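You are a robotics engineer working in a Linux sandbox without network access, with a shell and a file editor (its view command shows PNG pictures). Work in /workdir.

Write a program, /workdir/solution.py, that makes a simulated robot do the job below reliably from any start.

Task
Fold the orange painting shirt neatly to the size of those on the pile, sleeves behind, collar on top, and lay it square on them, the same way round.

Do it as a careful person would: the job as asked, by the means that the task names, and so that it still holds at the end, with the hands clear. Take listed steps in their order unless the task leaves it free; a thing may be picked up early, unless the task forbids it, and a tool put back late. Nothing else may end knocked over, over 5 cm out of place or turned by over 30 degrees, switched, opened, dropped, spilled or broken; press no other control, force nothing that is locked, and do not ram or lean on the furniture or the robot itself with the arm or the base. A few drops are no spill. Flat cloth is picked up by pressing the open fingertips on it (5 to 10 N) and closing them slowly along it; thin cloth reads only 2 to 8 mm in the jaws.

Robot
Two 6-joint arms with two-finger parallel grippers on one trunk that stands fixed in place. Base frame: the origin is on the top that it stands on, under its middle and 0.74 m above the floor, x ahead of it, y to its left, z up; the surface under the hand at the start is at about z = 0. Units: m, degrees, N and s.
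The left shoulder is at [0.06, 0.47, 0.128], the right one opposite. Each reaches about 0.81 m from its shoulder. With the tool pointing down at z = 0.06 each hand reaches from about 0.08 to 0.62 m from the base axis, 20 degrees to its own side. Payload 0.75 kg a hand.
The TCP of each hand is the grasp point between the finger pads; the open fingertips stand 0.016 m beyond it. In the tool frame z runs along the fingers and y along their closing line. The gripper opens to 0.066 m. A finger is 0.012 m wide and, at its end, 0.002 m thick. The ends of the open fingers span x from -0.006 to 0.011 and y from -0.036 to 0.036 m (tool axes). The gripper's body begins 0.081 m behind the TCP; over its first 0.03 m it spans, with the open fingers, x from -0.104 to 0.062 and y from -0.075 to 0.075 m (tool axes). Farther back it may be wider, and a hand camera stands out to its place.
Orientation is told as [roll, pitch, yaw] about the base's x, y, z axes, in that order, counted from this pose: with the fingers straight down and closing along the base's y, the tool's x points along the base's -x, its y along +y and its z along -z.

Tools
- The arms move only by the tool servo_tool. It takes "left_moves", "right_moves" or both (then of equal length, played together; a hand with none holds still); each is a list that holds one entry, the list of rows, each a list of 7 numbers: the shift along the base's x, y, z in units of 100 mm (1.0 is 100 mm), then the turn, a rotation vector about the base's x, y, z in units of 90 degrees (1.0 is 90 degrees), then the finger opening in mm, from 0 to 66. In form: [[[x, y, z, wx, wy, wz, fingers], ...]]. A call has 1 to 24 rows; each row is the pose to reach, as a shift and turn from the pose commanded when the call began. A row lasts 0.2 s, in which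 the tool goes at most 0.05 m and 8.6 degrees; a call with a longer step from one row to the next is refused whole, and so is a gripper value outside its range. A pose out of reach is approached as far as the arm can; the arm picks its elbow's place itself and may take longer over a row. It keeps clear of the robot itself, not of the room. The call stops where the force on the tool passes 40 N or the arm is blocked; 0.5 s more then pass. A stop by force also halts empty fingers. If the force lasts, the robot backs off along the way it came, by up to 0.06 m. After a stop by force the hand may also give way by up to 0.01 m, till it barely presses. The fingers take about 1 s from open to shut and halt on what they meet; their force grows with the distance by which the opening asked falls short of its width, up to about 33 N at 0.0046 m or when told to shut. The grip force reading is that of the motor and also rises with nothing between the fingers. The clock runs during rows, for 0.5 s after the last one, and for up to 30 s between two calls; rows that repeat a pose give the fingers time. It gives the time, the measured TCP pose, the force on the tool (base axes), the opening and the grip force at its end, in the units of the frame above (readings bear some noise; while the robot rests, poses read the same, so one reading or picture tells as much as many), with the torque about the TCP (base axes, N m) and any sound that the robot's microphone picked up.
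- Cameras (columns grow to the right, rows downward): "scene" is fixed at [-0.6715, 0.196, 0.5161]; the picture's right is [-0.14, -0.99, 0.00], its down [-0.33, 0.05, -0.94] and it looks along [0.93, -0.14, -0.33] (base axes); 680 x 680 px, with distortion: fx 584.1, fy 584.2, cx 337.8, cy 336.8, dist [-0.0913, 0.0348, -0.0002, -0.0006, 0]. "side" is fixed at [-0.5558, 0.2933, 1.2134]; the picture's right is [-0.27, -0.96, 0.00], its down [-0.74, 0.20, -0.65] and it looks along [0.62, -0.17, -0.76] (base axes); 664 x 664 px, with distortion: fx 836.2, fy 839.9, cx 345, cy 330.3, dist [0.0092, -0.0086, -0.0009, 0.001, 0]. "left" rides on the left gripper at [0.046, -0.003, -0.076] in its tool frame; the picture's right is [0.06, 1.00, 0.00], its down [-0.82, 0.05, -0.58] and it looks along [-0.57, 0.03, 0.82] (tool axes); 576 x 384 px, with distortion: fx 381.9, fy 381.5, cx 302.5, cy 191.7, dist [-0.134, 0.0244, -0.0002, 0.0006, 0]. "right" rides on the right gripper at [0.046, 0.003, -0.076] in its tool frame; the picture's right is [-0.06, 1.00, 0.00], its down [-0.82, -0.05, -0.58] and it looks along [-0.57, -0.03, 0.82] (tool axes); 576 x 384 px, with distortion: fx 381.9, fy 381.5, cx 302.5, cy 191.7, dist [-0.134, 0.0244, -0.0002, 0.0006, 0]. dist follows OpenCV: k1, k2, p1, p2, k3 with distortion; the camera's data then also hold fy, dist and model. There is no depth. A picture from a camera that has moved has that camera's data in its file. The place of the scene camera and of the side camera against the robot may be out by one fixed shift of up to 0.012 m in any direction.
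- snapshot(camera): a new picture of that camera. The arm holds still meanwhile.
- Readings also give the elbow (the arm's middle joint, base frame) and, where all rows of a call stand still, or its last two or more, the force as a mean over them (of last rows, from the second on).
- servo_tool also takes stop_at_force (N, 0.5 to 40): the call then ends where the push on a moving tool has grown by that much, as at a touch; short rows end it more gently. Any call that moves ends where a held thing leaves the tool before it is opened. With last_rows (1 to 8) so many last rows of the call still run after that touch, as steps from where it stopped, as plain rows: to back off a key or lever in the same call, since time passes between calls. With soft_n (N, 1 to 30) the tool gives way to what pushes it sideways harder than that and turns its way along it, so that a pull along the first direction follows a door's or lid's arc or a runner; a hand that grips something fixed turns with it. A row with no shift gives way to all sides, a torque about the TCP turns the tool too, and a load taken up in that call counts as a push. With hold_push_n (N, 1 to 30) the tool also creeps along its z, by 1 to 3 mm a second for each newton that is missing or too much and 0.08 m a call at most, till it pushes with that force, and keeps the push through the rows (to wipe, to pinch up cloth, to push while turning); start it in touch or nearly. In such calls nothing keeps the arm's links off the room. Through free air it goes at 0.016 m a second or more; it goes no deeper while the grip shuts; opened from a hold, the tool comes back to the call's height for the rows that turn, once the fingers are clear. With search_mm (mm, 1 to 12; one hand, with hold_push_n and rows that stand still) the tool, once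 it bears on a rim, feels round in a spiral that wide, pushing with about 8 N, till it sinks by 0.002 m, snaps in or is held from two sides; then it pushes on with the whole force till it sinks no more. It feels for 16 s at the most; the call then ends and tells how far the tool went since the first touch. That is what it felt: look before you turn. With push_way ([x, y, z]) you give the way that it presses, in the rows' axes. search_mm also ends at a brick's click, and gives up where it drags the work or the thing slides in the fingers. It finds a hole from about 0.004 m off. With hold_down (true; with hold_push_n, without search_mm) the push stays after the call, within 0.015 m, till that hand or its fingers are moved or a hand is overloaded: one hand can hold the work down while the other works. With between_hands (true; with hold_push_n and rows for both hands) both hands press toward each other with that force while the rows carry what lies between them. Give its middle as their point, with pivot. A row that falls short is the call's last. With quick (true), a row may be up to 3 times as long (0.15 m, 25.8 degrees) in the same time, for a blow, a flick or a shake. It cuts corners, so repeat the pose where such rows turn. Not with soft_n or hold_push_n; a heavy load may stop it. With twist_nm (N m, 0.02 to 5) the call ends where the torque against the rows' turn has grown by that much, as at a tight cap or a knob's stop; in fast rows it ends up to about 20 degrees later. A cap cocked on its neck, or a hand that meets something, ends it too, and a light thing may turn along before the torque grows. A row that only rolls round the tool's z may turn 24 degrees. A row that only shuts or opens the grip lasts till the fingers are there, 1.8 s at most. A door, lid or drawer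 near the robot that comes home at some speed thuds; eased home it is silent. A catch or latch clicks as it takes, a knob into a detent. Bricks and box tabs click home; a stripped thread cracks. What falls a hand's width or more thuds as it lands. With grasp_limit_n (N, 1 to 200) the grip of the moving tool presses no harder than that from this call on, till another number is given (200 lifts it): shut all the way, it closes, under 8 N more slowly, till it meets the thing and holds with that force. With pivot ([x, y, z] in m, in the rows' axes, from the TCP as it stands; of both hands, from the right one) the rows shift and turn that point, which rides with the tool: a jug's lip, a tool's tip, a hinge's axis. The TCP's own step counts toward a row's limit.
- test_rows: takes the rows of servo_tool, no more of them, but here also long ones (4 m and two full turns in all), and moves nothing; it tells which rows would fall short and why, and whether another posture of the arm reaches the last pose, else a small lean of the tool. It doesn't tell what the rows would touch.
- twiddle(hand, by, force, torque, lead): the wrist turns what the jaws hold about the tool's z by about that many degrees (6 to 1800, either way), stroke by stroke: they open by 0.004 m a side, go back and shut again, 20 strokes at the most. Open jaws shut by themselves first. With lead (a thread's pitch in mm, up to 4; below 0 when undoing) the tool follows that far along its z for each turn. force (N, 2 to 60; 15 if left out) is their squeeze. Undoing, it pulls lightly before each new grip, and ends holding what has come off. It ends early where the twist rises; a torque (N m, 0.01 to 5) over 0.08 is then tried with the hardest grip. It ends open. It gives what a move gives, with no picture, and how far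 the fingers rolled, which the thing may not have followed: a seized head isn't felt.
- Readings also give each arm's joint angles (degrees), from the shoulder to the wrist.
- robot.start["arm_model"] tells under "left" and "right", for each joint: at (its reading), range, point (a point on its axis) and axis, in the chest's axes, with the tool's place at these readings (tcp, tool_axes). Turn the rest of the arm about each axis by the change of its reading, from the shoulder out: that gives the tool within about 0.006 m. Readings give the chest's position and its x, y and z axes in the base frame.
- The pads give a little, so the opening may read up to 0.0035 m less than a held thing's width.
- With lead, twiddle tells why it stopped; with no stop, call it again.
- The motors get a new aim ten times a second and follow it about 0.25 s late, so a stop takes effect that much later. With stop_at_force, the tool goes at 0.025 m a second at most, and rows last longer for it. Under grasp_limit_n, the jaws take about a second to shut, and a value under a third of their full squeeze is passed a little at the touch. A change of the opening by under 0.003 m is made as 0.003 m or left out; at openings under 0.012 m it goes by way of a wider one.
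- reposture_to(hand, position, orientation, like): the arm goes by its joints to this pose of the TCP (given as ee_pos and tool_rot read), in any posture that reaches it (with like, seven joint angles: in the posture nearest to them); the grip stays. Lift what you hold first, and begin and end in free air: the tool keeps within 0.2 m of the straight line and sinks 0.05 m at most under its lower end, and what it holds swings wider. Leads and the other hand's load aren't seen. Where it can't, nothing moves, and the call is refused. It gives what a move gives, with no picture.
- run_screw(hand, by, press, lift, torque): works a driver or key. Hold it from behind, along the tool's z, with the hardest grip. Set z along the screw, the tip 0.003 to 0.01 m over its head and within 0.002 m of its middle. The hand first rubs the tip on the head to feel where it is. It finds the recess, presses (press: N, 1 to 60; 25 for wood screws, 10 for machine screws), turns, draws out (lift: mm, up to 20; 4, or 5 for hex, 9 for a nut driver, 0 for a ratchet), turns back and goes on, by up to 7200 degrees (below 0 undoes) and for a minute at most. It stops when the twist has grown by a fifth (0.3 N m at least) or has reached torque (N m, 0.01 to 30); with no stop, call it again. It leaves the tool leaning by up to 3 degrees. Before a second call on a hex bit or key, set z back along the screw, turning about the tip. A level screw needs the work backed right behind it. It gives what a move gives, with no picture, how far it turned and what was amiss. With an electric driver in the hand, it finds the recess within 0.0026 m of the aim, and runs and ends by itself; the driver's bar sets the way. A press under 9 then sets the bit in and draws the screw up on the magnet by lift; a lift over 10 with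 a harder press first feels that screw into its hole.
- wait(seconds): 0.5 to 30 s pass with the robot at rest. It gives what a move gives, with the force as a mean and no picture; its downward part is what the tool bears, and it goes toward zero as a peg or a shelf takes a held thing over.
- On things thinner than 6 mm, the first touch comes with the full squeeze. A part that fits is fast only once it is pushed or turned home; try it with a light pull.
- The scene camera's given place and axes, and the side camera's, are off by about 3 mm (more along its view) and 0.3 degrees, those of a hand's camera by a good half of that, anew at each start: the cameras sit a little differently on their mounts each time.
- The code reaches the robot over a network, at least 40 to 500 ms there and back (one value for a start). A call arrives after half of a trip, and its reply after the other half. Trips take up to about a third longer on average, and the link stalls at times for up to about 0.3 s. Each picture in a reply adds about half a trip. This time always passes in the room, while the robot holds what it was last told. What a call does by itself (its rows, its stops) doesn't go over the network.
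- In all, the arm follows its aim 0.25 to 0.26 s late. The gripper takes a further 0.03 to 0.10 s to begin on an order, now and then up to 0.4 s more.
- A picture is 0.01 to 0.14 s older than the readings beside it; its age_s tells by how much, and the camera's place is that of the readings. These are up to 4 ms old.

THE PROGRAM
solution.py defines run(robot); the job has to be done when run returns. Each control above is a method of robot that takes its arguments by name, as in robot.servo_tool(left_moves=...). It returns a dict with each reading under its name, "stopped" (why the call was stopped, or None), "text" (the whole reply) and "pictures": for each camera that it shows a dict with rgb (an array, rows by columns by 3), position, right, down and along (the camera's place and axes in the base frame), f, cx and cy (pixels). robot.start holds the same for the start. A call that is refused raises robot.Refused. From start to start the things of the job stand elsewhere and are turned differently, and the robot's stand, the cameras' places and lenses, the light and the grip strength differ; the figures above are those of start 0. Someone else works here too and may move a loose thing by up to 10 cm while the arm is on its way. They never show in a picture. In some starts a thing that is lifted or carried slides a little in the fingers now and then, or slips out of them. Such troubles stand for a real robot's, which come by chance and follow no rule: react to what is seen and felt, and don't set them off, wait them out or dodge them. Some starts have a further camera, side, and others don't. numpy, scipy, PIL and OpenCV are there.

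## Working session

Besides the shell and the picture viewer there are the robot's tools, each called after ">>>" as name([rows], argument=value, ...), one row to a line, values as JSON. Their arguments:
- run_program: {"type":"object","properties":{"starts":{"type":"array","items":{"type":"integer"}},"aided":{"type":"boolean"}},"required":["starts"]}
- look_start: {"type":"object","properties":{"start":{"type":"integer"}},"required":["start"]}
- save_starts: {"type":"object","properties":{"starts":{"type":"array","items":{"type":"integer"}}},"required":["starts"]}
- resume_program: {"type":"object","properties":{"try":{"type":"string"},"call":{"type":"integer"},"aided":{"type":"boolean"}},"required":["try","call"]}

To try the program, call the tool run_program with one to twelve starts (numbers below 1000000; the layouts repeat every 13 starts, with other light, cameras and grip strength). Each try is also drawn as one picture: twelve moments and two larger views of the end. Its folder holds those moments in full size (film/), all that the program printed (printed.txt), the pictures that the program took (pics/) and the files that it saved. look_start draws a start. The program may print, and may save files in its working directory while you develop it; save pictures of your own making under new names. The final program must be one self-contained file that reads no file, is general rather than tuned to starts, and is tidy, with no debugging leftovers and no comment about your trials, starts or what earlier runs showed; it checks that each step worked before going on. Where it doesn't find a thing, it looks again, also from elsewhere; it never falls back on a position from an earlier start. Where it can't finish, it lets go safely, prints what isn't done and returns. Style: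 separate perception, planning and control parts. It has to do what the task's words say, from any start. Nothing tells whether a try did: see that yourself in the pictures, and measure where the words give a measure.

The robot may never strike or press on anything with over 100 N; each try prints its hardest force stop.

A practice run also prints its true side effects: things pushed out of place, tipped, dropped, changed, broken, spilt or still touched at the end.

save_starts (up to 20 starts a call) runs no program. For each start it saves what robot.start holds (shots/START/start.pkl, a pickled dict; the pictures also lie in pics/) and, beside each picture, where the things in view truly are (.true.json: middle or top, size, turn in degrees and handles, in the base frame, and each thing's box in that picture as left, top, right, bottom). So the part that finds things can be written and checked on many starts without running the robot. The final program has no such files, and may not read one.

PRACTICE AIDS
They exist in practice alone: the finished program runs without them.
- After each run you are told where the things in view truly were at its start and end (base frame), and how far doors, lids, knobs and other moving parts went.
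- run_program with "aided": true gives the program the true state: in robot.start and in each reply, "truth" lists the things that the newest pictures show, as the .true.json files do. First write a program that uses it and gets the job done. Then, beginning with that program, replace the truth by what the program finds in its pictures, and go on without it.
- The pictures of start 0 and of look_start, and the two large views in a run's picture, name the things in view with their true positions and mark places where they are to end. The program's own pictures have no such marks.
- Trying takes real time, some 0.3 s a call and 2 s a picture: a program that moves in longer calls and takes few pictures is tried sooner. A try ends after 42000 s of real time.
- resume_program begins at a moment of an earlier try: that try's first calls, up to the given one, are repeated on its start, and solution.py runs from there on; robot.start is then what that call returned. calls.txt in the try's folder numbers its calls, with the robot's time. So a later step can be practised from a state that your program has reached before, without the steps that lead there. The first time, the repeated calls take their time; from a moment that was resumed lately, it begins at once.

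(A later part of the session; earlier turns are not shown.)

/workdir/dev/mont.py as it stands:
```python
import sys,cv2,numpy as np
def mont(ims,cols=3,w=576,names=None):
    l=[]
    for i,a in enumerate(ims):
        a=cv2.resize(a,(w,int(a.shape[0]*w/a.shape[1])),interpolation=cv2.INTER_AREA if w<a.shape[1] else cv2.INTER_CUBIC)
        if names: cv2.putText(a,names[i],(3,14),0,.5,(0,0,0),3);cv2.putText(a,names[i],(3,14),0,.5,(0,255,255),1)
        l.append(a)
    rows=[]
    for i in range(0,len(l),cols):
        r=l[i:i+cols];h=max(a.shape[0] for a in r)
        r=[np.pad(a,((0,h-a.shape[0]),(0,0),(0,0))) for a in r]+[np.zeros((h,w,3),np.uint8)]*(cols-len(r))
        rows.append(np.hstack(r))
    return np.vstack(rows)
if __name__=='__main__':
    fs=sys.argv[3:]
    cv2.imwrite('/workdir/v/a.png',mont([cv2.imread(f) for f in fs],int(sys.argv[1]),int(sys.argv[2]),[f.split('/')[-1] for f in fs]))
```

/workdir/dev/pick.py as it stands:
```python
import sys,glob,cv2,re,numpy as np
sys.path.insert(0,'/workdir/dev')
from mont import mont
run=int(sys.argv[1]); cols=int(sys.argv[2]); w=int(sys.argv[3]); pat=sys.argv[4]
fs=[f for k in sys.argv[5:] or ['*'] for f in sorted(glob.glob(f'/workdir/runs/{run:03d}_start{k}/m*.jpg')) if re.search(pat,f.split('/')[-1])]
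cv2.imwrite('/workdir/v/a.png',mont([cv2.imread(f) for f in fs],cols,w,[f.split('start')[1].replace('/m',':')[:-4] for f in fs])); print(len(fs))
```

```bash
cd /workdir/dev; for k in 79 84; do echo == $k; grep -A9 "^MOVE carr" ../runs/023_start$k/log.txt | grep -v "view\|^AIR\|^--" | cut -c1-330 | head -42; done
```

```text
== 79
MOVE carrying 4.77 28 from [[0.223, -0.006, 0.004], [0.118, -0.004, 0.004]] to [[0.174, -0.213, 0.055], [0.158, -0.317, 0.055]]
PITCH cost 4.77 | l (p-16 t11 w0) (p19 t30 w-8) (p20 t27 w-7) | r (p28 t7 w-8) (p-10 t10 w3) (p-24 t2 w11)
#208 t=411.8 r=2093 l n=10q tip [ 0.243 -0.007  0.079] err [-0.2 -0.9  1. ] q [ 67  50  37   6 108 -25] F [-2.6, 6.5, -0.8] w 60.0 0.0  
#208 t=411.8 r=2093 r n=10q tip [0.099 0.    0.079] err [-1.5  1.5  0.5] q [ 88  48  43  -7 113  11] F [0.0, 2.2, 1.6] w 60.0 0.1  
#211 t=414.9 r=2098 l n=2 tip [ 0.243 -0.007  0.012] err [0. 0. 0.] q [ 68  57  37   4 105 -25] F [-2.4, 6.8, 0.5] w 60.0 0.1  ["right hand out of reach, approached as far as the arm can: row 2 (row 2: the arm would meet the robot's body; short by 0.005 m and 0.0 degrees)"]
#211 t=414.9 r=2098 r n=2 tip [0.099 0.    0.016] err [0. 0. 0.] q [ 88  53  46  -7 108  10] F [-0.1, 0.7, 2.4] w 60.0 0.1  ["right hand out of reach, approached as far as the arm can: row 2 (row 2: the arm would meet the robot's body; short by 0.005 m and 0.0 degrees)"]
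LETGO <run_path>.Trouble: a move was cut short (it fell short)
#212 t=415.8 r=2110 r n=1 tip [0.099 0.    0.016] err [ 0.2 -0.4 -1.5] q [ 88  53  46  -7 108  10] F [0.6, 1.3, 1.5] w 60.0 0.0  
#213 t=417.8 r=2133 r n=6 tip [0.099 0.    0.13 ] err [  0.6  -3.1 -12.5] q [85 21 76  0 80  5] F [0.8, 4.5, 0.0] w 60.0 0.1  
#214 t=418.8 r=2143 l n=1 tip [ 0.243 -0.007  0.012] err [ 0.6 -1.1 -0.4] q [ 68  57  37   4 105 -25] F [-0.4, 2.4, 1.0] w 60.0 0.0  
MOVE carrying 6.01 28 from [[0.216, 0.002, 0.004], [0.121, 0.004, 0.004]] to [[0.164, -0.217, 0.053], [0.149, -0.31, 0.053]]
PITCH cost 6.01 | l (p-15 t23 w0) (p16 t31 w-8) (p16 t29 w-7) | r (p-25 t8 w31) (p-11 t15 w14) (p-33 t5 w17)
#218 t=427.6 r=2163 l n=9q tip [0.236 0.002 0.079] err [-5.1 -0.2 -2.7] q [ 63  53  34  15 114 -27] F [-3.8, 7.8, -0.6] w 60.0 0.1  
#218 t=427.6 r=2163 r n=9q tip [ 0.105 -0.003  0.079] err [-3.6 -1.5 -8.4] q [ 86   6 117  -8  23 154] F [-0.3, 4.1, -0.7] w 60.0 0.1  
#221 t=431.0 r=2173 l n=2 tip [0.236 0.002 0.008] err [1.4 0.6 2.6] q [ 64  59  37  13 108 -29] F [1.2, -2.2, 1.9] w 60.0 0.0  
#221 t=431.0 r=2173 r n=2 tip [ 0.107 -0.004  0.008] err [0.9 1.1 4.8] q [ 87  17 113 -15  25 156] F [0.3, -3.8, 5.2] w 59.7 0.0  
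#222 t=434.1 PINCH l [ 0.2257  0.0039 -0.0001] aim [0.2163 0.0021 0.008 ] F [5.6, -5.8, 10.6] w 7.5 13.2 
#222 t=434.1 PINCH r [0.1181 0.0078 0.0056] aim [0.1213 0.0043 0.008 ] F [-1.9, -4.6, 9.2] w 8.4 32.5 
#223 t=439.1 r=2345 l n=21 tip [ 0.042 -0.165  0.213] err [-1.4  2.8  3.4] q [92 44 25 -1 82 68] F [-0.2, 7.0, -3.6] w 6.7 10.7  
#223 t=439.1 r=2345 r n=21 tip [ 0.011 -0.253  0.213] err [ 1.8  0.  -3.6] q [129 -30 122 -28  89 147] F [-0.9, 2.0, -1.2] w 8.1 30.7  
MOVE carrying 4.67 29 from [[0.245, 0.003, 0.004], [0.129, -0.01, 0.004]] to [[0.178, -0.21, 0.055], [0.159, -0.324, 0.055]]
PITCH cost 4.67 | l (p-17 t11 w0) (p19 t29 w-8) (p19 t26 w-7) | r (p-30 t13 w-3) (p-11 t10 w3) (p-28 t-1 w13)
#366 t=744.3 r=4413 l n=9q tip [0.264 0.005 0.079] err [-6.2  4.5  0. ] q [ 64  54  31   6 113 -20] F [-3.3, 7.5, -1.0] w 60.0 0.0  
#366 t=744.3 r=4413 r n=9q tip [ 0.109 -0.012  0.079] err [ 0.9 -2.7  1.8] q [ 86   6 115 -10  28  -6] F [0.4, 3.6, -0.6] w 60.0 0.1  
#369 t=747.5 r=4417 l n=2 tip [0.264 0.005 0.008] err [ 0.4 -1.1  2.7] q [ 64  56  40   5 103 -21] F [0.3, -1.2, 1.4] w 60.0 0.0  
#369 t=747.5 r=4417 r n=2 tip [ 0.109 -0.011  0.008] err [-0.1 -0.7  4.4] q [ 87  14 120 -26  15  14] F [-0.4, 0.9, 1.9] w 60.0 0.0  
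#370 t=750.6 PINCH l [0.2503 0.0027 0.0005] aim [0.2446 0.0026 0.008 ] F [3.9, -5.6, 11.1] w 7.5 15.5 
#370 t=750.6 PINCH r [ 0.1278 -0.0086  0.0065] aim [ 0.1293 -0.0103  0.008 ] F [-0.6, -4.4, 10.9] w 8.7 12.5 
#371 t=755.8 r=4561 l n=22 tip [ 0.037 -0.166  0.227] err [ 0.6 -0.7 -8.4] q [ 96  38  37 -13  73  78] F [-1.8, -8.8, 2.5] w 6.4 12.0  
#371 t=755.8 r=4561 r n=22 tip [ 0.007 -0.276  0.227] err [ 0.3 -0.3 -1.5] q [112 -37 120  -6  87 -55] F [-1.0, 2.5, 1.6] w 7.5 8.7  
MOVE carrying 4.53 29 from [[0.266, -0.011, 0.004], [0.145, -0.01, 0.004]] to [[0.184, -0.208, 0.055], [0.165, -0.328, 0.055]]
PITCH cost 4.53 | l (p-10 t11 w0) (p19 t29 w-8) (p20 t26 w-7) | r (p-30 t13 w-3) (p-10 t10 w3) (p-24 t0 w13)
#544 t=1153.0 r=7256 l n=10q tip [ 0.286 -0.011  0.079] err [-3.9  1.1 -0.2] q [ 62  53  32   7 107 -28] F [-3.5, 7.0, -1.6] w 60.0 0.0  
#544 t=1153.0 r=7256 r n=10q tip [ 0.125 -0.01   0.079] err [-2.  -3.4 -3. ] q [ 86   7 113 -16  30   5] F [0.2, 3.8, -0.8] w 60.0 0.1  
#547 t=1156.1 r=7261 l n=2 tip [ 0.286 -0.011  0.008] err [0.1 0.2 2.3] q [ 63  58  36   5 101 -28] F [-1.6, 3.5, -1.1] w 60.0 0.0  
#547 t=1156.1 r=7261 r n=2 tip [ 0.125 -0.009  0.008] err [1.8 1.1 2.5] q [ 86  16 118 -34  18  26] F [-0.8, 0.3, 0.6] w 60.0 0.0  
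#548 t=1159.2 PINCH l [ 0.2706 -0.0118  0.0005] aim [ 0.2662 -0.0106  0.008 ] F [3.8, -6.9, 9.1] w 7.8 12.7 
#548 t=1159.2 PINCH r [ 0.1419 -0.0054  0.0062] aim [ 0.1452 -0.0097  0.008 ] F [-1.4, -1.6, 9.8] w 7.0 15.6 
#549 t=1164.5 r=7398 l n=22 tip [ 0.041 -0.165  0.233] err [-0.6 -1.8 -7.3] q [ 96  38  36 -13  74  77] F [-0.4, -9.4, 3.0] w 7.0 9.9  
#549 t=1164.5 r=7398 r n=22 tip [ 0.009 -0.28   0.233] err [-0.   0.6 -2.8] q [114 -37 119  -7  89 -53] F [-0.6, 1.7, 1.0] w 6.4 15.3  
== 84
MOVE carrying 2.87 29 from [[0.111, 0.0, 0.004], [0.225, -0.006, 0.004]] to [[0.19, 0.199, 0.054], [0.184, 0.313, 0.054]]
PITCH cost 2.87 | r (p-24 t4 w-16) (p3 t47 w-8) (p8 t37 w-7) | l (p10 t11 w0) (p21 t12 w3) (p21 t12 w3)
#173 t=346.2 r=2052 l n=16q tip [ 0.245 -0.007  0.079] err [ 3.6 -2.7  2.2] q [ 67  49  39   6 106 -27] F [-2.0, 3.1, -1.2] w 59.6 0.1  
#173 t=346.2 r=2052 r n=16q tip [0.092 0.006 0.079] err [-2.5 -1.5  2.6] q [ 89  44  49  -6 107  16] F [-0.1, -4.0, -0.7] w 60.0 0.0  
#176 t=349.0 r=2059 r n=2 tip [0.093 0.008 0.029] err [0. 0. 0.] q [ 88  49  50  -4 103  19] F [0.5, 0.4, 1.5] w 60.0 0.1  ["right hand out of reach, approached as far as the arm can: row 2 (row 2: the arm would meet the robot's body; short by 0.016 m and 1.0 degrees)"]
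#176 t=349.0 r=2059 l n=2 tip [ 0.244 -0.002  0.007] err [0. 0. 0.] q [ 66  50  52   6  93 -28] F [0.3, -1.5, 7.0] w 59.2 0.0  ["right hand out of reach, approached as far as the arm can: row 2 (row 2: the arm would meet the robot's body; short by 0.016 m and 1.0 degrees)"]
LETGO <run_path>.Trouble: a move was cut short (it fell short)
#177 t=349.8 r=2066 l n=1 tip [ 0.244 -0.002  0.007] err [-0.  -0.   0.1] q [ 66  50  52   6  93 -28] F [-2.6, 4.5, 2.5] w 59.2 0.0  
#178 t=351.5 r=2078 l n=5 tip [ 0.244 -0.002  0.13 ] err [ -0.7  -2.5 -13.2] q [ 69  43  40  -2 107 -11] F [-0.5, -0.8, -2.0] w 59.6 0.1  
#179 t=352.2 r=2078 r n=1 tip [0.093 0.008 0.029] err [ 0.1 -0.3 -0.8] q [ 88  49  50  -4 103  19] F [-0.8, -3.6, 0.7] w 60.0 0.0  
MOVE carrying 4.84 29 from [[0.113, -0.01, 0.004], [0.216, -0.016, 0.004]] to [[0.2, 0.205, 0.052], [0.194, 0.309, 0.052]]
PITCH cost 4.84 | r (p-31 t6 w-28) (p10 t50 w-10) (p15 t41 w-9) | l (p5 t23 w0) (p25 t25 w5) (p25 t25 w5)
#183 t=364.0 r=2088 l n=20q tip [ 0.236 -0.017  0.079] err [-0.5 -4.2 -2.7] q [ 63  53  34  18 108 -28] F [-3.7, 7.0, -0.9] w 59.6 0.0  
#183 t=364.0 r=2088 r n=20q tip [ 0.097 -0.002  0.079] err [ 1.  -4.6 -6.3] q [ 89  49  43 -10 115  29] F [-0.5, -5.7, -0.3] w 60.0 0.0  
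#186 t=366.8 r=2094 r n=2 tip [ 0.096 -0.001  0.016] err [0. 0. 0.] q [ 88  56  42  -5 112  33] F [-0.9, -6.8, 0.3] w 60.0 0.0  ["right hand out of reach, approached as far as the arm can: row 2 (row 2: the arm would meet the robot's body; short by 0.004 m and 0.0 degrees)"]
#186 t=366.8 r=2094 l n=2 tip [ 0.238 -0.017  0.013] err [0. 0. 0.] q [ 63  54  45  17  97 -32] F [2.6, -1.5, 9.0] w 59.2 0.0  ["right hand out of reach, approached as far as the arm can: row 2 (row 2: the arm would meet the robot's body; short by 0.004 m and 0.0 degrees)"]
LETGO <run_path>.Trouble: a move was cut short (it fell short)
#187 t=367.5 r=2100 l n=1 tip [ 0.238 -0.017  0.013] err [0.  0.1 0. ] q [ 63  54  45  17  97 -32] F [0.6, -1.6, 8.0] w 59.2 0.0  
#188 t=369.9 r=2120 l n=6 tip [ 0.238 -0.017  0.13 ] err [-4.6  1.5 -7.1] q [ 71  48  31  -2 111 -10] F [-2.2, 3.9, -1.1] w 59.6 0.0  
#189 t=370.6 r=2126 r n=1 tip [ 0.096 -0.001  0.016] err [ 0.2  0.7 -0.9] q [ 88  56  42  -5 112  33] F [-1.0, -6.1, -0.9] w 60.0 0.1  
MOVE carrying 10.22 28 from [[0.119, -0.017, 0.004], [0.213, -0.022, 0.004]] to [[0.209, 0.21, 0.051], [0.204, 0.304, 0.051]]
PITCH cost 10.22 | r (p29 t5 w31) (p12 t55 w-10) (p19 t44 w-10) | l (p-33 t36 w-20) (p20 t24 w5) (p22 t24 w5)
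#194 t=380.3 r=2175 l n=10q tip [ 0.233 -0.025  0.079] err [ 0.7  1.3 -7. ] q [ 57  28  85  42  62 -53] F [-3.1, 2.6, 0.2] w 59.6 0.0  
#194 t=380.3 r=2175 r n=10q tip [ 0.104 -0.025  0.079] err [ 1.7 -3.6 -3.2] q [ 87   5 114 -10  34 151] F [0.2, -0.4, 1.3] w 60.0 0.0  
#197 t=383.1 r=2185 r n=3 tip [ 0.104 -0.025  0.008] err [-1.2 -0.3  2.7] q [ 86  13 121 -14  18 156] F [-0.1, 0.9, 1.7] w 60.0 0.1  
#197 t=383.1 r=2185 l n=3 tip [ 0.23  -0.03   0.008] err [ 1.6 -2.2  8.2] q [ 54  38  86  56  62 -82] F [-0.1, 1.6, 7.0] w 59.2 0.0  
#198 t=386.1 PINCH r [ 0.1165 -0.017   0.0046] aim [ 0.1192 -0.0167  0.008 ] F [-1.0, -4.4, 9.3] w 7.6 18.0 
#198 t=386.1 PINCH l [ 0.2217 -0.0239  0.0083] aim [ 0.213  -0.0223  0.008 ] F [3.7, -3.9, 8.9] w 6.0 10.7 
#199 t=390.6 r=2362 r n=20 tip [0.305 0.172 0.197] err [-1.  -2.5  4.7] q [59 44 40 40 58 62] F [-4.2, -5.1, -2.4] w 6.8 15.6  
#199 t=390.6 r=2362 l n=20 tip [0.326 0.262 0.197] err [ 0.1 -1.1  2.4] q [ 24  -8 105  22  80  12] F [-2.8, 0.6, -2.3] w 4.4 31.1  
MOVE carrying 1.92 29 from [[0.135, 0.022, 0.004], [0.272, 0.007, 0.004]] to [[0.2, 0.189, 0.053], [0.192, 0.327, 0.053]]
PITCH cost 1.92 | r (p-22 t11 w-0) (p8 t45 w-7) (p13 t36 w-7) | l (p-0 t11 w-0) (p26 t12 w3) (p26 t12 w3)
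#440 t=856.8 r=5591 l n=22q tip [0.292 0.005 0.079] err [-2.4 -0.5  5.3] q [ 60  42  51   9  93 -36] F [-2.0, 3.9, 0.5] w 60.0 0.1  
#440 t=856.8 r=5591 r n=22q tip [0.115 0.024 0.079] err [-0.1 -3.5  0.1] q [ 88  53  34 -10 114   3] F [0.0, -2.9, 0.3] w 60.0 0.1  
#443 t=859.4 r=5595 r n=2 tip [0.115 0.024 0.008] err [-0.2 -1.   2.8] q [ 88  56  42 -10 105   5] F [-0.2, 1.9, 1.2] w 60.0 0.1  
#443 t=859.4 r=5595 l n=2 tip [0.292 0.005 0.008] err [-1.2 -2.   4.4] q [ 60  45  59   9  82 -38] F [0.1, -0.4, 1.6] w 60.0 0.2  
#444 t=862.4 PINCH r [0.1329 0.0209 0.0028] aim [0.1351 0.0215 0.008 ] F [-0.7, 0.3, 11.8] w 5.6 11.0 
#444 t=862.4 PINCH l [0.2741 0.0037 0.0076] aim [0.2724 0.0071 0.008 ] F [3.0, -3.9, 8.8] w 7.2 12.8 
#445 t=865.8 r=5703 r n=13 tip [0.196 0.07  0.208] err [ 2.  -3.2 -1.7] q [ 73  24  60   7  73 -45] F [-1.0, -4.7, -2.5] w 3.6 31.1  
#445 t=865.8 r=5703 l n=13 tip [0.314 0.135 0.208] err [-0.9 -4.1 -2.5] q [ 47  21  63  11 107 -19] F [0.3, -0.5, -1.8] w 6.8 12.4  
MOVE carrying 4.16 29 from [[0.133, 0.01, 0.004], [0.24, -0.003, 0.004]] to [[0.18, 0.203, 0.054], [0.174, 0.311, 0.054]]
PITCH cost 4.16 | r (p-25 t23 w-0) (p11 t49 w-10) (p16 t39 w-9) | l (p-5 t23 w0) (p25 t25 w5) (p30 t25 w5)
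```

```bash
cd /workdir/dev; python3 pick.py 23 8 240 'piled|packet|BAD[0-9]' 80 83 84 90 81 79
```

```text
28
```

View /workdir/v/a.png

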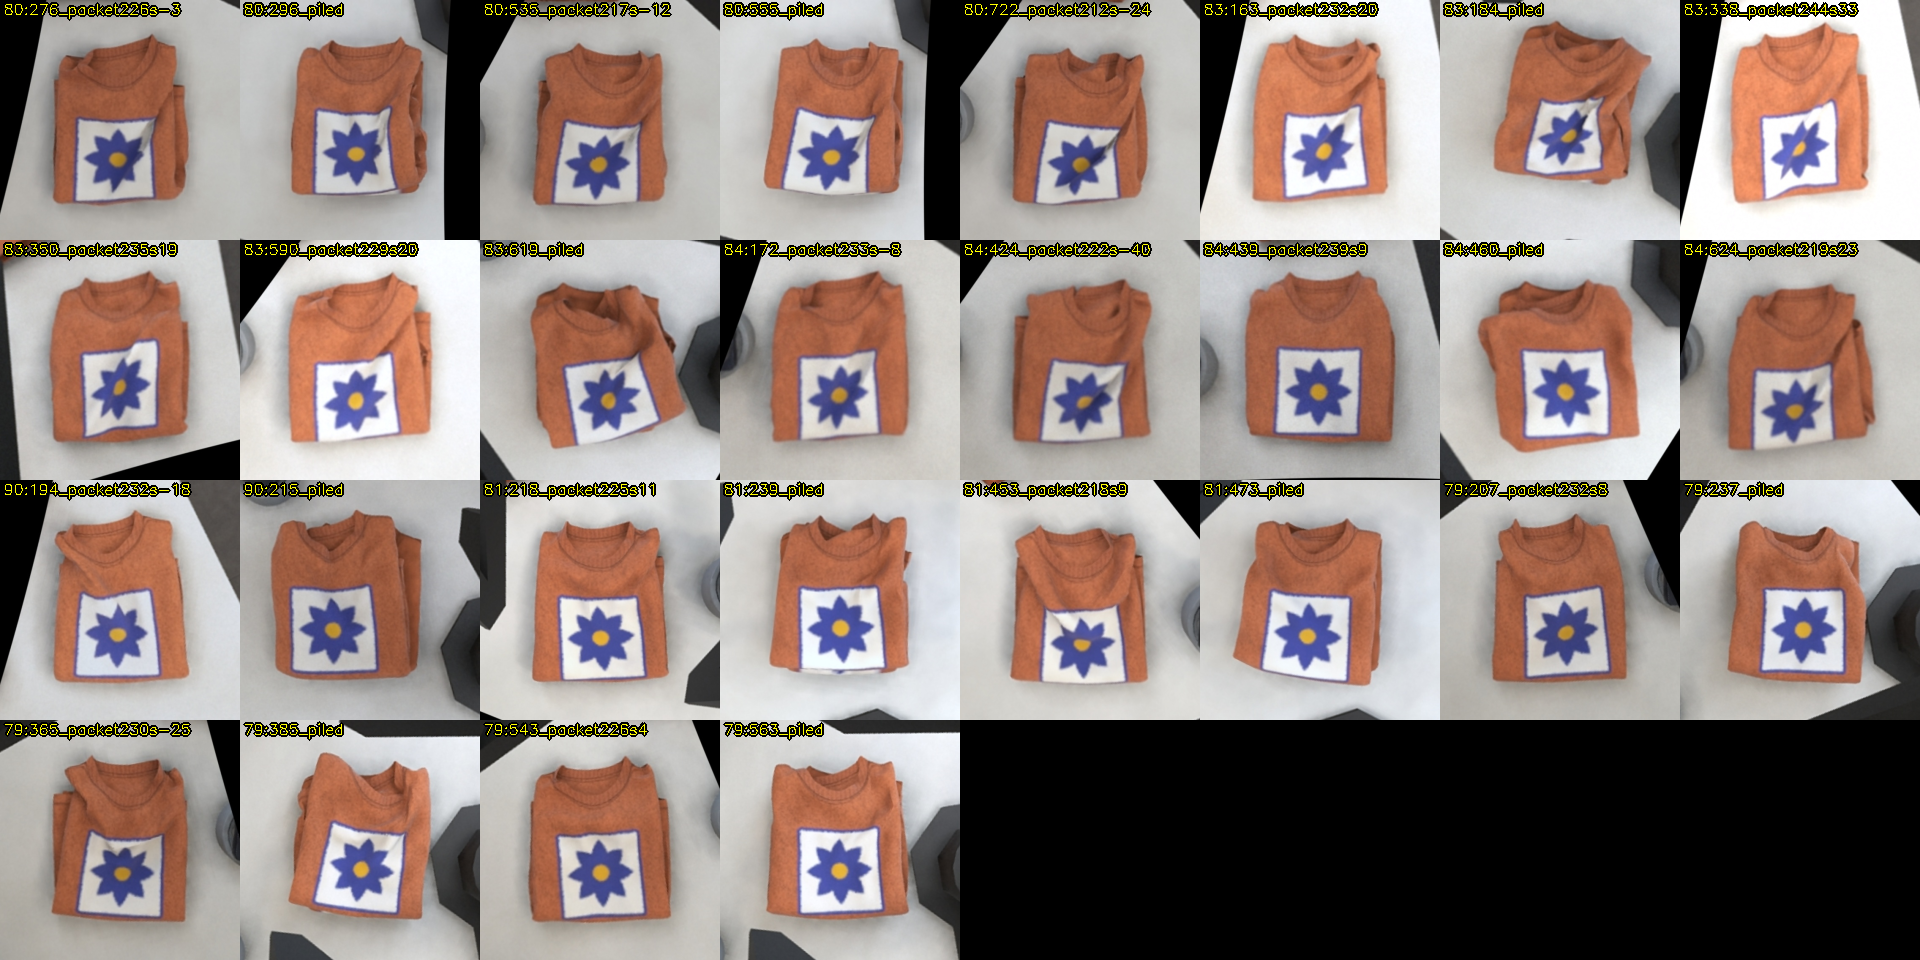

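```bash
cd /workdir; wc -l src/*.py; cat src/27_folds.py
```

```text
   204 src/00_geometry.py
   189 src/10_seeing.py
   125 src/12_bench.py
   349 src/14_shirt.py
   262 src/20_reach.py
   323 src/25_moves.py
   143 src/27_folds.py
   205 src/30_control.py
   280 src/40_job.py
  2080 total
# ======================================================================================
# Planning: folding the shirt and stacking it
# ======================================================================================

WIPE = 0.03
TOE_IN = 0.2
CORNER_INSET = 0.024
# Several layers are pinched this much farther in than one: at the shoulders, and at the sides of the folded shirt.
SHOULDER_BITE, PACKET_BITE = 0.01, 0.016
# How far from its shoulder a hand can pinch with its fingers upright, lay cloth down and carry it.
PINCH_REACH, LAY_REACH, CARRY_REACH = 0.62, 0.77, 0.775
# The lower half slides on by this much while the upper one is laid on it.
HEM_SLIDE = 0.022
NOSE_UP = 0.4
# The shoulders are pinched this far beside the middle of the collar.
SHOULDER_LANE = 0.068


def side_fold(lie, sign, width):
    """The line about which one side is folded in. The strip tapers, so that its hem end hides under the chest."""
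    ends = lie.place((np.array([[0, -0.007], [0.42, -0.003]]) + [0, width / 2 + FOLD_LOSS]) * [1, sign])
    return Frame(ends.mean(0), bearing(ends[1] - ends[0]) + sign * np.pi / 2)


def plan_side_fold(bench, room, sight, bite, lie, sign, fold):
    """Both hands carry a sleeve and a hem corner over a fold line, low enough to leave the rest of the cloth lying."""
    grips = np.array([sight.bite(grip, fold.ahead, bite) for grip in side_grips(sight, lie, sign)])
    reach, landing = fold.beyond(grips) - [0.004, 0.001], np.array([0.018, 0.014])
    arc = ((0, 0, 0, 3), (0.5, 0.5, 0.014, 1), (1, 0.8, 0.012, 1), (1.5, 0.5, landing + 0.004, 1), (2, 0, landing, 3))
    waypoints = [waypoint(at_height(grips - (travel * reach)[:, None] * fold.ahead, rise * reach + lift),
                          fold.angle + np.pi / 2, firmness) for travel, rise, lift, firmness in arc]
    outcome = np.where(fold.beyond(lie.place(PATTERN))[:, None] > 0, fold.origin, lie.place(PATTERN))
    return Move(room, [bench.folder, bench.stacker], waypoints, outcome, fold.ahead, wipe=-WIPE * fold.ahead)


def plan_lengthwise(room, frame, stages, outward, wipe, outcome, **manner):
    """Both hands pinch an end of the cloth side by side and go through stages: their two places in the frame, a shift
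    along it and a height."""
    firmness = np.r_[3, np.ones(len(stages) - 2), 3]
    waypoints = [waypoint(at_height(frame.to_table(places + [shift, 0]), height), frame.angle + np.pi / 2, firm)
                 for (places, shift, height), firm in zip(stages, firmness)]
    toe_in = TOE_IN + 3 * max(0.13 - np.ptp(stages[0][0][:, 1]), 0)
    return cheapest(lambda *hands: Move(room, hands, waypoints, frame.to_table(outcome), outward * frame.ahead,
                                        wipe=wipe * frame.ahead, toe_in=toe_in, **manner), (HANDS, HANDS[::-1]))


def stations_within(hand, strip, lanes, reach):
    """The stations of the strip at which a hand has one of the lanes within this reach."""
    stations = np.arange(-0.4, 0.7, 0.002)
    spans = norm(strip.places(stations[:, None], lanes) - SHOULDER[hand][:2]).min(1)
    return stations[spans <= max(reach, spans.min())]


def shoulder_grips(oblong, bite):
    """Where to pinch the shoulders beside the collar, and how far the collar's tips reach beyond that."""
    lanes = oblong.collar_lane + SHOULDER_LANE * np.array([1, -1])
    edges = np.maximum(oblong.limits(lanes)[1], oblong.tips[:, 0] - 0.016)
    grips = np.column_stack([edges - bite - SHOULDER_BITE, lanes])
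    return grips, oblong.length - grips[:, 0].mean()


def closing_stages(pile, places, lead, hem):
    """The stages that bring the collar, which leads the hands so far, over a hem at that station and lay it down."""
    end = hem - HEM_SLIDE - (2 * (pile.length - 0.003) - BOTH_HALVES - lead)
    return [(places, hem + HEM_VIEW, 0.128), (places, end + 0.07, 0.118), (places, end, 0.02)]


def plan_towing(bench, room, strip, bite):
    """Draw the strip by its hem, over the pile if need be, until both hands can reach its collar."""
    lanes = strip.lanes(0.02, CORNER_INSET)
    grips = np.column_stack([strip.limits(lanes)[0] + bite, lanes])
    tow = np.clip(strip.length - 0.008 - stations_within(bench.stacker, strip, lanes, PINCH_REACH).max(),
                  0.05, -stations_within(bench.folder, strip, lanes, LAY_REACH).min())
    landing = bench.pile.height + 0.026 if bench.pile.distance(strip.places(-tow, lanes)).min() < 0.06 else LOW
    stages = [(grips, 0, 0), (grips, 0.01, 0.08), (grips, 0.03 - tow, 0.09), (grips, -tow, landing)]
    return plan_lengthwise(room, strip.frame, stages, -1, -0.02, strip.corners() - [tow, 0])


def plan_half_fold(bench, room, strip, bite):
    """Draw the strip off the pile by its shoulders, then fold them over its hem, which brings the chest on top."""
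    grips, lead = shoulder_grips(strip, bite)
    abreast, lanes = grips - [grips[:, 0].mean(), 0], grips[:, 1]
    stations = np.arange(-0.1, strip.length, 0.002)
    crowded = bench.pile.distance(strip.places(stations[:, None], np.linspace(-0.07, 0.07, 5))).min(1) < 0.03
    clear, trail = stations[crowded].max(initial=stations[0]) + 0.105, BOTH_HALVES - 0.032 - lead

    def plan(reach):
        farthest = stations_within(bench.stacker, strip, lanes, reach).max()
        # Lifting the shoulders higher draws the strip on as well, where the reach runs out.
        gain = np.clip(clear + trail - farthest, 0, 0.055)
        turn_back, height = min(clear + trail - gain, farthest), 0.12 + 1.4 * gain
        hem = turn_back + gain - trail
        stages = [(grips, 0, 0), (grips, 0.044, 0.06), *[(abreast, turn_back, height)] * 2,
                  *closing_stages(bench.pile, abreast * [-1, 1], lead, hem)]
        outcome = box([hem - 0.085, -strip.width / 2], [hem + 0.15, strip.width / 2])
        return plan_lengthwise(room, strip.frame, stages, 1, -WIPE, outcome, opening=bite + 0.024,
                               hem=Frame(strip.places(hem, 0), strip.frame.angle))

    return first_possible(plan, zip(CARRY_REACH - np.arange(0, 0.08, 0.02)), 4)


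def can_refold(packet):
    """Whether the fingers can take the folded shirt's shoulders without its hem or the pile."""
    return packet.gap > 0.008 and 2 * packet.length - BOTH_HALVES > 0.04


def plan_refolding(bench, room, packet, bite):
    """Peel the upper half of the folded shirt back by its shoulders and lay it down again, true and to length."""
    hem = Frame(packet.places(BOTH_HALVES - packet.length, -packet.skew / 2), packet.frame.angle + np.pi)
    grips, lead = shoulder_grips(packet, bite)
    grips = hem.to_local(packet.frame.to_table(grips))
    abreast = np.outer(packet.strip_lane + SHOULDER_LANE * np.array([-1, 1]), [0, 1])
    stages = [(grips, 0, 0), (grips, 0.085, 0.118), *closing_stages(bench.pile, abreast, lead, 0)]
    outcome = hem.to_local(packet.frame.to_table(packet.corners()))
    return plan_lengthwise(room, hem, stages, -1, -WIPE, outcome, opening=bite + 0.024, hem=hem)


def place_on_pile(pile, packet):
    """The frame in which the folded shirt lies square on the pile."""
    return Frame(pile.frame.to_table([(pile.length - packet.length) / 2 - pile.tail, 0]), pile.frame.angle)


def plan_carrying(bench, room, packet, bite):
    """Both hands take the folded shirt by its sides and lay it on the pile, rear end first. They end by sinking
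    straight down, so that the drooping collar is not pushed along."""
    source, target = packet.frame, place_on_pile(bench.pile, packet)
    signs = np.sign(bench.side * target.ahead[0]) * np.array([1, -1])
    held = packet.handles[(signs > 0).astype(int)] - np.outer(signs, [0, bite + PACKET_BITE]) - [2 * (bite - BITE), 0]
    grips, ends = source.to_table(held), target.to_table(held)
    curve = held[0, 0] * np.array([[1.07, 1.25], [0.88, 0.94], [0.47, 0.7], [0.23, 0.5], [0.07, 0.31], [0, 0.125]])
    laying = np.array([at_height(ends - lag * target.ahead, bench.pile.height + rise) for lag, rise in curve])
    before, after = wrap(bearing(np.array([grips[0] - grips[1], ends[0] - ends[1]])) - bench.side * np.pi / 2)
    waypoints = lift_and_lay(at_height(grips, 0.004), source.angle, after - before, laying, 0.5,
                             ((0.05, 0.4), (0.15, 0.9), (0.45, 1), (0.75, 1)))

    def plan(wipe, toe_in):
        return Move(room, [bench.folder, bench.stacker], waypoints, target.to_table(packet.corners()),
                    np.outer(signs, across(source.ahead)), opening=0.06, parting=0.026, toe_in=toe_in, nose_up=NOSE_UP,
                    wipe=wipe * np.outer(signs, across(target.ahead)), thickness=0.0055)

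    return first_possible(lambda wipe: cheapest(plan, [(wipe, TOE_IN), (wipe, 2 * TOE_IN)]), zip((0.025, 0.012, 0)), 3)
```

```bash
cd /workdir; cat src/40_job.py; cat dev/x9.py
```

```text
# ======================================================================================
# The job: look, act and check, step by step
# ======================================================================================

MOST_ATTEMPTS, MOST_MOVES = 20, 60


class Job:
    def __init__(self, robot):
        self.arms = Arms(robot)
        self.bench = None
        self.cameras = {hand: self.arms.view(hand) for hand in HANDS}
        self.lookouts = {hand: Lookouts(view, self.arms.room) for hand, view in self.cameras.items()}
        self.sight = self.expected = None
        self.moves = self.misses = 0
        self.stacked = False

    def ease(self):
        """By how much (m) the checks' own margins are given up as the work drags on."""
        return 0.004 * np.clip((self.moves - 12) / 24, 0, 1)

    def bite(self):
        """How far inside its edge the cloth is pinched: farther after a miss."""
        return BITE + 0.005 * min(self.misses, 2)

    def view_of(self, points, used, hands=HANDS):
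        """A picture of as many of the points as one camera can see, from another posture than those used."""
        points = points.reshape(-1, 3)
        points = points[::len(points) // 300 + 1]
        offers = {hand: self.lookouts[hand].best(points, self.arms.posture[hand], used.get(hand, [])) for hand in hands}
        hand = max(offers, key=lambda hand: offers[hand][0])
        used.setdefault(hand, []).append(offers[hand][1])
        with contextlib.suppress(Trouble):
            self.arms.take_up({hand: offers[hand][1]})
        return self.arms.view(hand)

    def search_pile(self):
        used = {}
        for spot in ([0.22, 0.25], [0.22, 0.25], [0.1, 0.2], [0.35, 0.3], [0.3, 0.1], [0.35, 0.45]):
            for hand in HANDS:
                area = np.multiply(spot, [1, SIDE[hand]]) + lattice([-0.2, -0.17], [0.2, 0.17], 0.03)
                pile = find_pile([self.view_of(at_height(area, 0), used, [hand])], USUAL_PILE_HEIGHT)
                if pile:
                    return pile
        raise Trouble("the pile of folded shirts was not found")

    def calibrate(self):
        """Find the errors of the arms' readings on the pile's print; gives the views taken and the print's place."""
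        for seed in range(4):
            flower = at_height(self.search_pile().frame.origin, USUAL_PILE_HEIGHT)
            postures = [calibration_postures(self.cameras[hand], flower, self.arms.room, seed) for hand in HANDS]
            views = []
            for pair in zip(*postures):
                self.arms.take_up(dict(zip(HANDS, pair)))
                views += [self.arms.view(hand) for hand in HANDS]
            errors, flower, agreeing = fit_joint_errors(views, flower)
            if all(sum(view.hand == hand for view in agreeing) >= 6 - (seed > 0) for hand in HANDS):
                self.arms.set_errors(errors)
                return agreeing, flower
        raise Trouble("the views of the pile do not agree")

    def settle_in(self):
        """Get to know the arms, the pile and the table."""
        views, flower = self.calibrate()
        for x, hand in itertools.product((-0.1, 0.5), HANDS):
            area = np.array([x, 0.2 * SIDE[hand]]) + lattice([-0.18, -0.08], [0.18, 0.08], 0.02)
            views.append(self.view_of(at_height(area, 0), {}, [hand]))
        self.bench = Bench(find_pile(views, flower[2], flower[:2]) or self.search_pile(), find_table_ends(views))
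        self.arms.room = Room(*self.bench.walls, self.bench.pile)
        self.expected = box([0.05, 0], [0.35, 0.35 * self.bench.side])

    def chest_on(self, corners, height, near):
        """The chest of the folded shirt that lies about there, or None; and the view that shows it."""
        used, depth = {}, depth_inside(polygon_mask(corners))
        for margin in (0.025, 0.08, 0.14):
            view = self.view_of(at_height(MAP_XY[depth > -margin], height), used, [self.bench.stacker])
            chest = find_chest(view, height, near)
            if chest:
                break
        return chest, view

    def check_pile(self):
        """Look whether the pile has moved. False if its top is not to be seen."""
        pile = self.bench.pile
        chest, _ = self.chest_on(pile.corners(), pile.height, pile.frame.origin)
        pile.frame = chest or pile.frame
        return chest is not None

    def survey(self, height):
        """Take pictures until the whole silhouette of the shirt is known, or the whole table is seen."""
        self.sight, used = Sight(self.bench, height), {}
        wanted = (depth_inside(polygon_mask(hull(self.expected))) > -0.02) & self.sight.ground
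        for _ in range(7):
            self.sight.add(self.view_of(at_height(MAP_XY[wanted if wanted.any() else self.sight.ground], height), used))
            wanted = self.sight.gaps()
            if wanted.sum() < 25:
                break
        if self.sight.cloth is not None:
            self.expected = self.sight.outline
        return self.sight

    def look(self, height=0.008):
        if self.survey(height).share() < 0.1:
            raise Trouble("the shirt is not where it was left")
        return self.sight

    def take_hold(self, move):
        """Pinch the cloth where a move begins. False if that failed, which leaves the cloth as it lay."""
        try:
            self.arms.approach(move)
        except Trouble:
            self.let_go()
            return False
        self.arms.pinch(move, 9 if self.misses else 7)
        if all(self.arms.holds(hand, move.thickness * 0.88 ** self.misses) for hand in move.hands):
            return True
        self.arms.back_out(move)
        return False

    def act(self, move):
        """Carry out a move; False if the hands got no hold."""
        if move is None:
            raise Trouble("the shirt is out of reach")
        self.moves += 1
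        if not self.take_hold(move):
            self.misses += 1
            return False
        if move.hem:
            self.arms.follow(move, np.r_[move.pinch + 1:move.pause + 1], 0)
            hem = find_hem([self.arms.view(hand) for hand in HANDS], self.bench.pile, move.hem)
            if hem:
                first_possible(move.aim_at, [[hem]], 1)
        try:
            self.arms.finish(move)
        except Trouble:
            if any(self.arms.opening[hand] == 0 for hand in move.hands):
                raise
            self.let_go()
        self.expected, self.misses, self.arms.room.caution = move.outcome, 0, 0.0
        return True

    def insist(self, plan):
        """Carry out what plan makes of the newest sight of the shirt, looking again after a missed pinch."""
        for _ in range(3):
            if self.act(plan(self.sight, self.bite())):
                return
            self.look(self.sight.height)
        raise Trouble("the fingers got no hold on the cloth")

    def set_down(self, hand):
        """Lift what one hand holds high, lest it slide off the table, and lower it on the table's free half."""
        def by_way_of(height, share):
            if self.arms.holds(hand):
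                self.arms.lead(hand, [at_height(spot * [1, share], height), at_height(spot, 0.05)])

        spot = np.array([0.22, self.bench.side * (0.26 if hand == self.bench.folder else 0.14)])
        with contextlib.suppress(Trouble):
            self.arms.go({OTHER[hand]: PARKED})
        first_possible(by_way_of, itertools.product((0.52, 0.42, 0.3), (0.3, 0.7)), 6)

    def let_go(self):
        """Put down what the hands still hold, and lift them clear."""
        arms, bench = self.arms, self.bench
        holding = [hand for hand in HANDS if arms.holds(hand)]
        for hand in sorted(HANDS, key=lambda hand: (hand in holding, bool(bench) and hand == bench.folder)):
            if hand in holding and arms.opening[OTHER[hand]] > 0 and arms.tip(hand)[2] > 0.05:
                self.set_down(hand)
            try:
                arms.open([hand], max(arms.opening[hand], 30))
                if arms.tip(hand)[2] < 0.12:
                    arms.lead(hand, [at_height(arms.tip(hand), 0.13)])
            except Trouble:
                arms.drop(hand)

    def spread(self):
        """Work the shirt open until it lies flat on its front; gives how it lies."""
        unfolding = Unfolding(self.bench, self.arms.room, self.moves)
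        while self.moves < MOST_MOVES:
            covered = self.stacked or not self.check_pile()
            sight, self.stacked = self.survey(0.004), False
            if covered and sight.share() < 0.1:
                self.stacked = not self.act(plan_clearing(self.bench, self.arms.room)) and self.misses < 3
                continue
            if sight.cloth is None:
                raise Trouble("the shirt was not found")
            lie = fit_flat(sight)
            if is_flat(sight, lie, self.ease()) and not sight.shows_print():
                return lie
            stage, move = unfolding.choose(sight, self.bite(), lie, self.misses // 2)
            if self.act(move):
                unfolding.note(stage, move)
        raise Trouble("the shirt would not lie flat")

    def fold_sides(self, lie):
        """Fold both sides with their sleeves onto the back; gives the heading of the strip that this makes."""
        bench = self.bench
        for sign in np.sign(lie.frame.ahead[1]) * np.array([-1, 1]):
            fold = side_fold(lie, sign, bench.pile.width)
            self.insist(lambda sight, bite: plan_side_fold(bench, self.arms.room, sight, bite, lie, sign, fold))
            lie = Lie(lie.frame, lie.folds + [fold], lie.strain).refined(self.look()).refined(self.sight)
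            if not is_flat(self.sight, lie, 0.007 + self.ease()):
                raise Trouble("a side did not stay folded in")
        strip = Oblong(self.sight, lie.frame.angle)
        if abs(strip.width - bench.pile.width + 0.004) > 0.019 + self.ease() or strip.bulge > 0.02:
            raise Trouble("the sides are not folded to the pile's width")
        return strip.frame.angle

    def fold_in_half(self, angle):
        """Fold the collar end of the strip over its hem; gives the lane that the collar had in the strip."""
        bench, room = self.bench, self.arms.room
        self.check_pile()
        self.insist(lambda sight, bite: plan_towing(bench, room, Oblong(sight, angle), bite))
        strip = Oblong(self.look(), angle)
        if abs(strip.width - bench.pile.width) > 0.03 or abs(wrap(strip.frame.angle - angle)) > 0.25:
            raise Trouble("the sides came open")
        self.insist(lambda sight, bite: plan_half_fold(bench, room, Oblong(sight, angle), bite))
        return strip.collar_lane

    def square_up(self, strip_lane):
        """Inspect the folded shirt on the table and set its upper half right if need be; gives the packet."""
        pile = self.bench.pile
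        for attempt in range(3):
            self.check_pile()
            rim = hull(self.look(PACKET_HEIGHT / 2).outline)
            chest, view = self.chest_on(rim, PACKET_HEIGHT, rim[np.argmax(pile.distance(rim))])
            packet = chest and Packet(self.sight, chest, view, strip_lane)
            if not (packet and packet.is_sound(pile, self.ease())):
                break
            last = attempt == 2 or not can_refold(packet)
            if packet.is_square(pile, self.ease() + 0.003 * last):
                return packet
            if last:
                break
            self.act(plan_refolding(self.bench, self.arms.room, packet, self.bite()))
        raise Trouble("the shirt is not folded like the others")

    def carry(self, packet):
        """Lay the folded shirt on the pile, looking for it again after a missed pinch."""
        for _ in range(3):
            move = plan_carrying(self.bench, self.arms.room, packet, self.bite())
            self.stacked = move is not None
            if self.act(move):
                return
            self.stacked = False
            chest, _ = self.chest_on(packet.frame.to_table(packet.corners()), PACKET_HEIGHT, packet.chest.origin)
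            if chest is None:
                break
            packet.follow(chest)
        raise Trouble("the fingers got no hold on the folded shirt")

    def stack(self, strip_lane):
        """Lay the folded shirt on the pile and see that it lies neat and square on it."""
        pile, packet = self.bench.pile, self.square_up(strip_lane)
        self.carry(packet)
        chest, view = self.chest_on(pile.corners(), pile.height + PACKET_HEIGHT, pile.frame.origin)
        if chest is None or neck_seam(view, chest, pile.height + PACKET_HEIGHT / 2) < 0.58 * packet.seam:
            raise Trouble("its chest and collar do not show on the pile")
        packet.follow(chest)
        target, middle = place_on_pile(pile, packet), [packet.length / 2, 0]
        shift = np.abs(target.to_local(packet.frame.to_table(middle)) - middle).max()
        if max(overhang(view, pile), shift, 0.11 * abs(wrap(packet.frame.angle - target.angle))) > 0.016 + self.ease():
            raise Trouble("the shirt does not lie square on the pile")


def run(robot):
    job = Job(robot)
    for _ in range(MOST_ATTEMPTS):
        try:
            if job.bench is None:
                job.settle_in()
            job.stack(job.fold_in_half(job.fold_sides(job.spread())))
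            fault = None
        except (Trouble, ValueError, IndexError) as trouble:
            fault = trouble
            job.let_go()
        if fault is None or job.moves >= MOST_MOVES:
            break
    with contextlib.suppress(Trouble):
        job.arms.take_up({})
    print(f"Not done: the shirt is not folded and on the pile, as {fault}." if fault else "The shirt lies on the pile.")
LIMIT=9500
STARTS=[78,79,80,81,82,83,84,85,86,87,88,90]
_stack=Job.stack
def stack(self,*a):
    try: _stack(self,*a)
    except Trouble:
        if self.stacked and not any(self.arms.holds(h) for h in HANDS):
            with contextlib.suppress(Trouble): oblique(self,self.bench.pile.corners().mean(0),self.bench.pile.height+.02,'obBAD')
        raise
    pile=self.bench.pile; log('STACKED',self.moves,shirt_truth())
    try: oblique(self,pile.corners().mean(0),pile.height+.02,'ob')
    except Trouble as e: log('dev trouble',e)
    if time.time()-Dev.t0<LIMIT-3500: self.moves=0; raise Trouble('again')
Job.stack=stack
_fin=Arms.finish
def fin(self,move):
    if move.name=='carrying' and 'fake' not in os.getcwd():
        f=Frame(move.ends.mean(0),move.rows[-1,0,3])
        for r in (move.release-9,move.release-6,move.release-3,move.release-1):
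            self.follow(move,np.r_[move.pause+1:r+1],0); move.pause=r
            cam='side' if 'side' in self.robot.start['pictures'] else 'scene'
            self.robot.snapshot(camera=cam); v=self.view(move.hands[0]); cv2.imwrite(f'm{Dev.calls:03d}_air.jpg',v.rgb[...,::-1]); t=shirt_truth()
            loc=lambda P:np.round(1e3*np.c_[f.to_local(np.atleast_2d(P)[:,:2]),np.atleast_2d(P)[:,2]-self.room.pile.height]).astype(int).tolist()
            if t: log('AIR',loc([self.tip(h,True) for h in move.hands]),'neck',loc(t['neck']),'C',loc(t['corners']),'own',loc(t['own_corners']))
    _fin(self,move)
Arms.finish=fin
_ns=neck_seam
def neck_seam(*a): r=_ns(*a); log('SEAM',round(r,3)); return r
_run2=run
def run(robot):
    global NOSE_UP
    NOSE_UP=VAR('nose',[0,.45,.45])
    _run2(robot)
```

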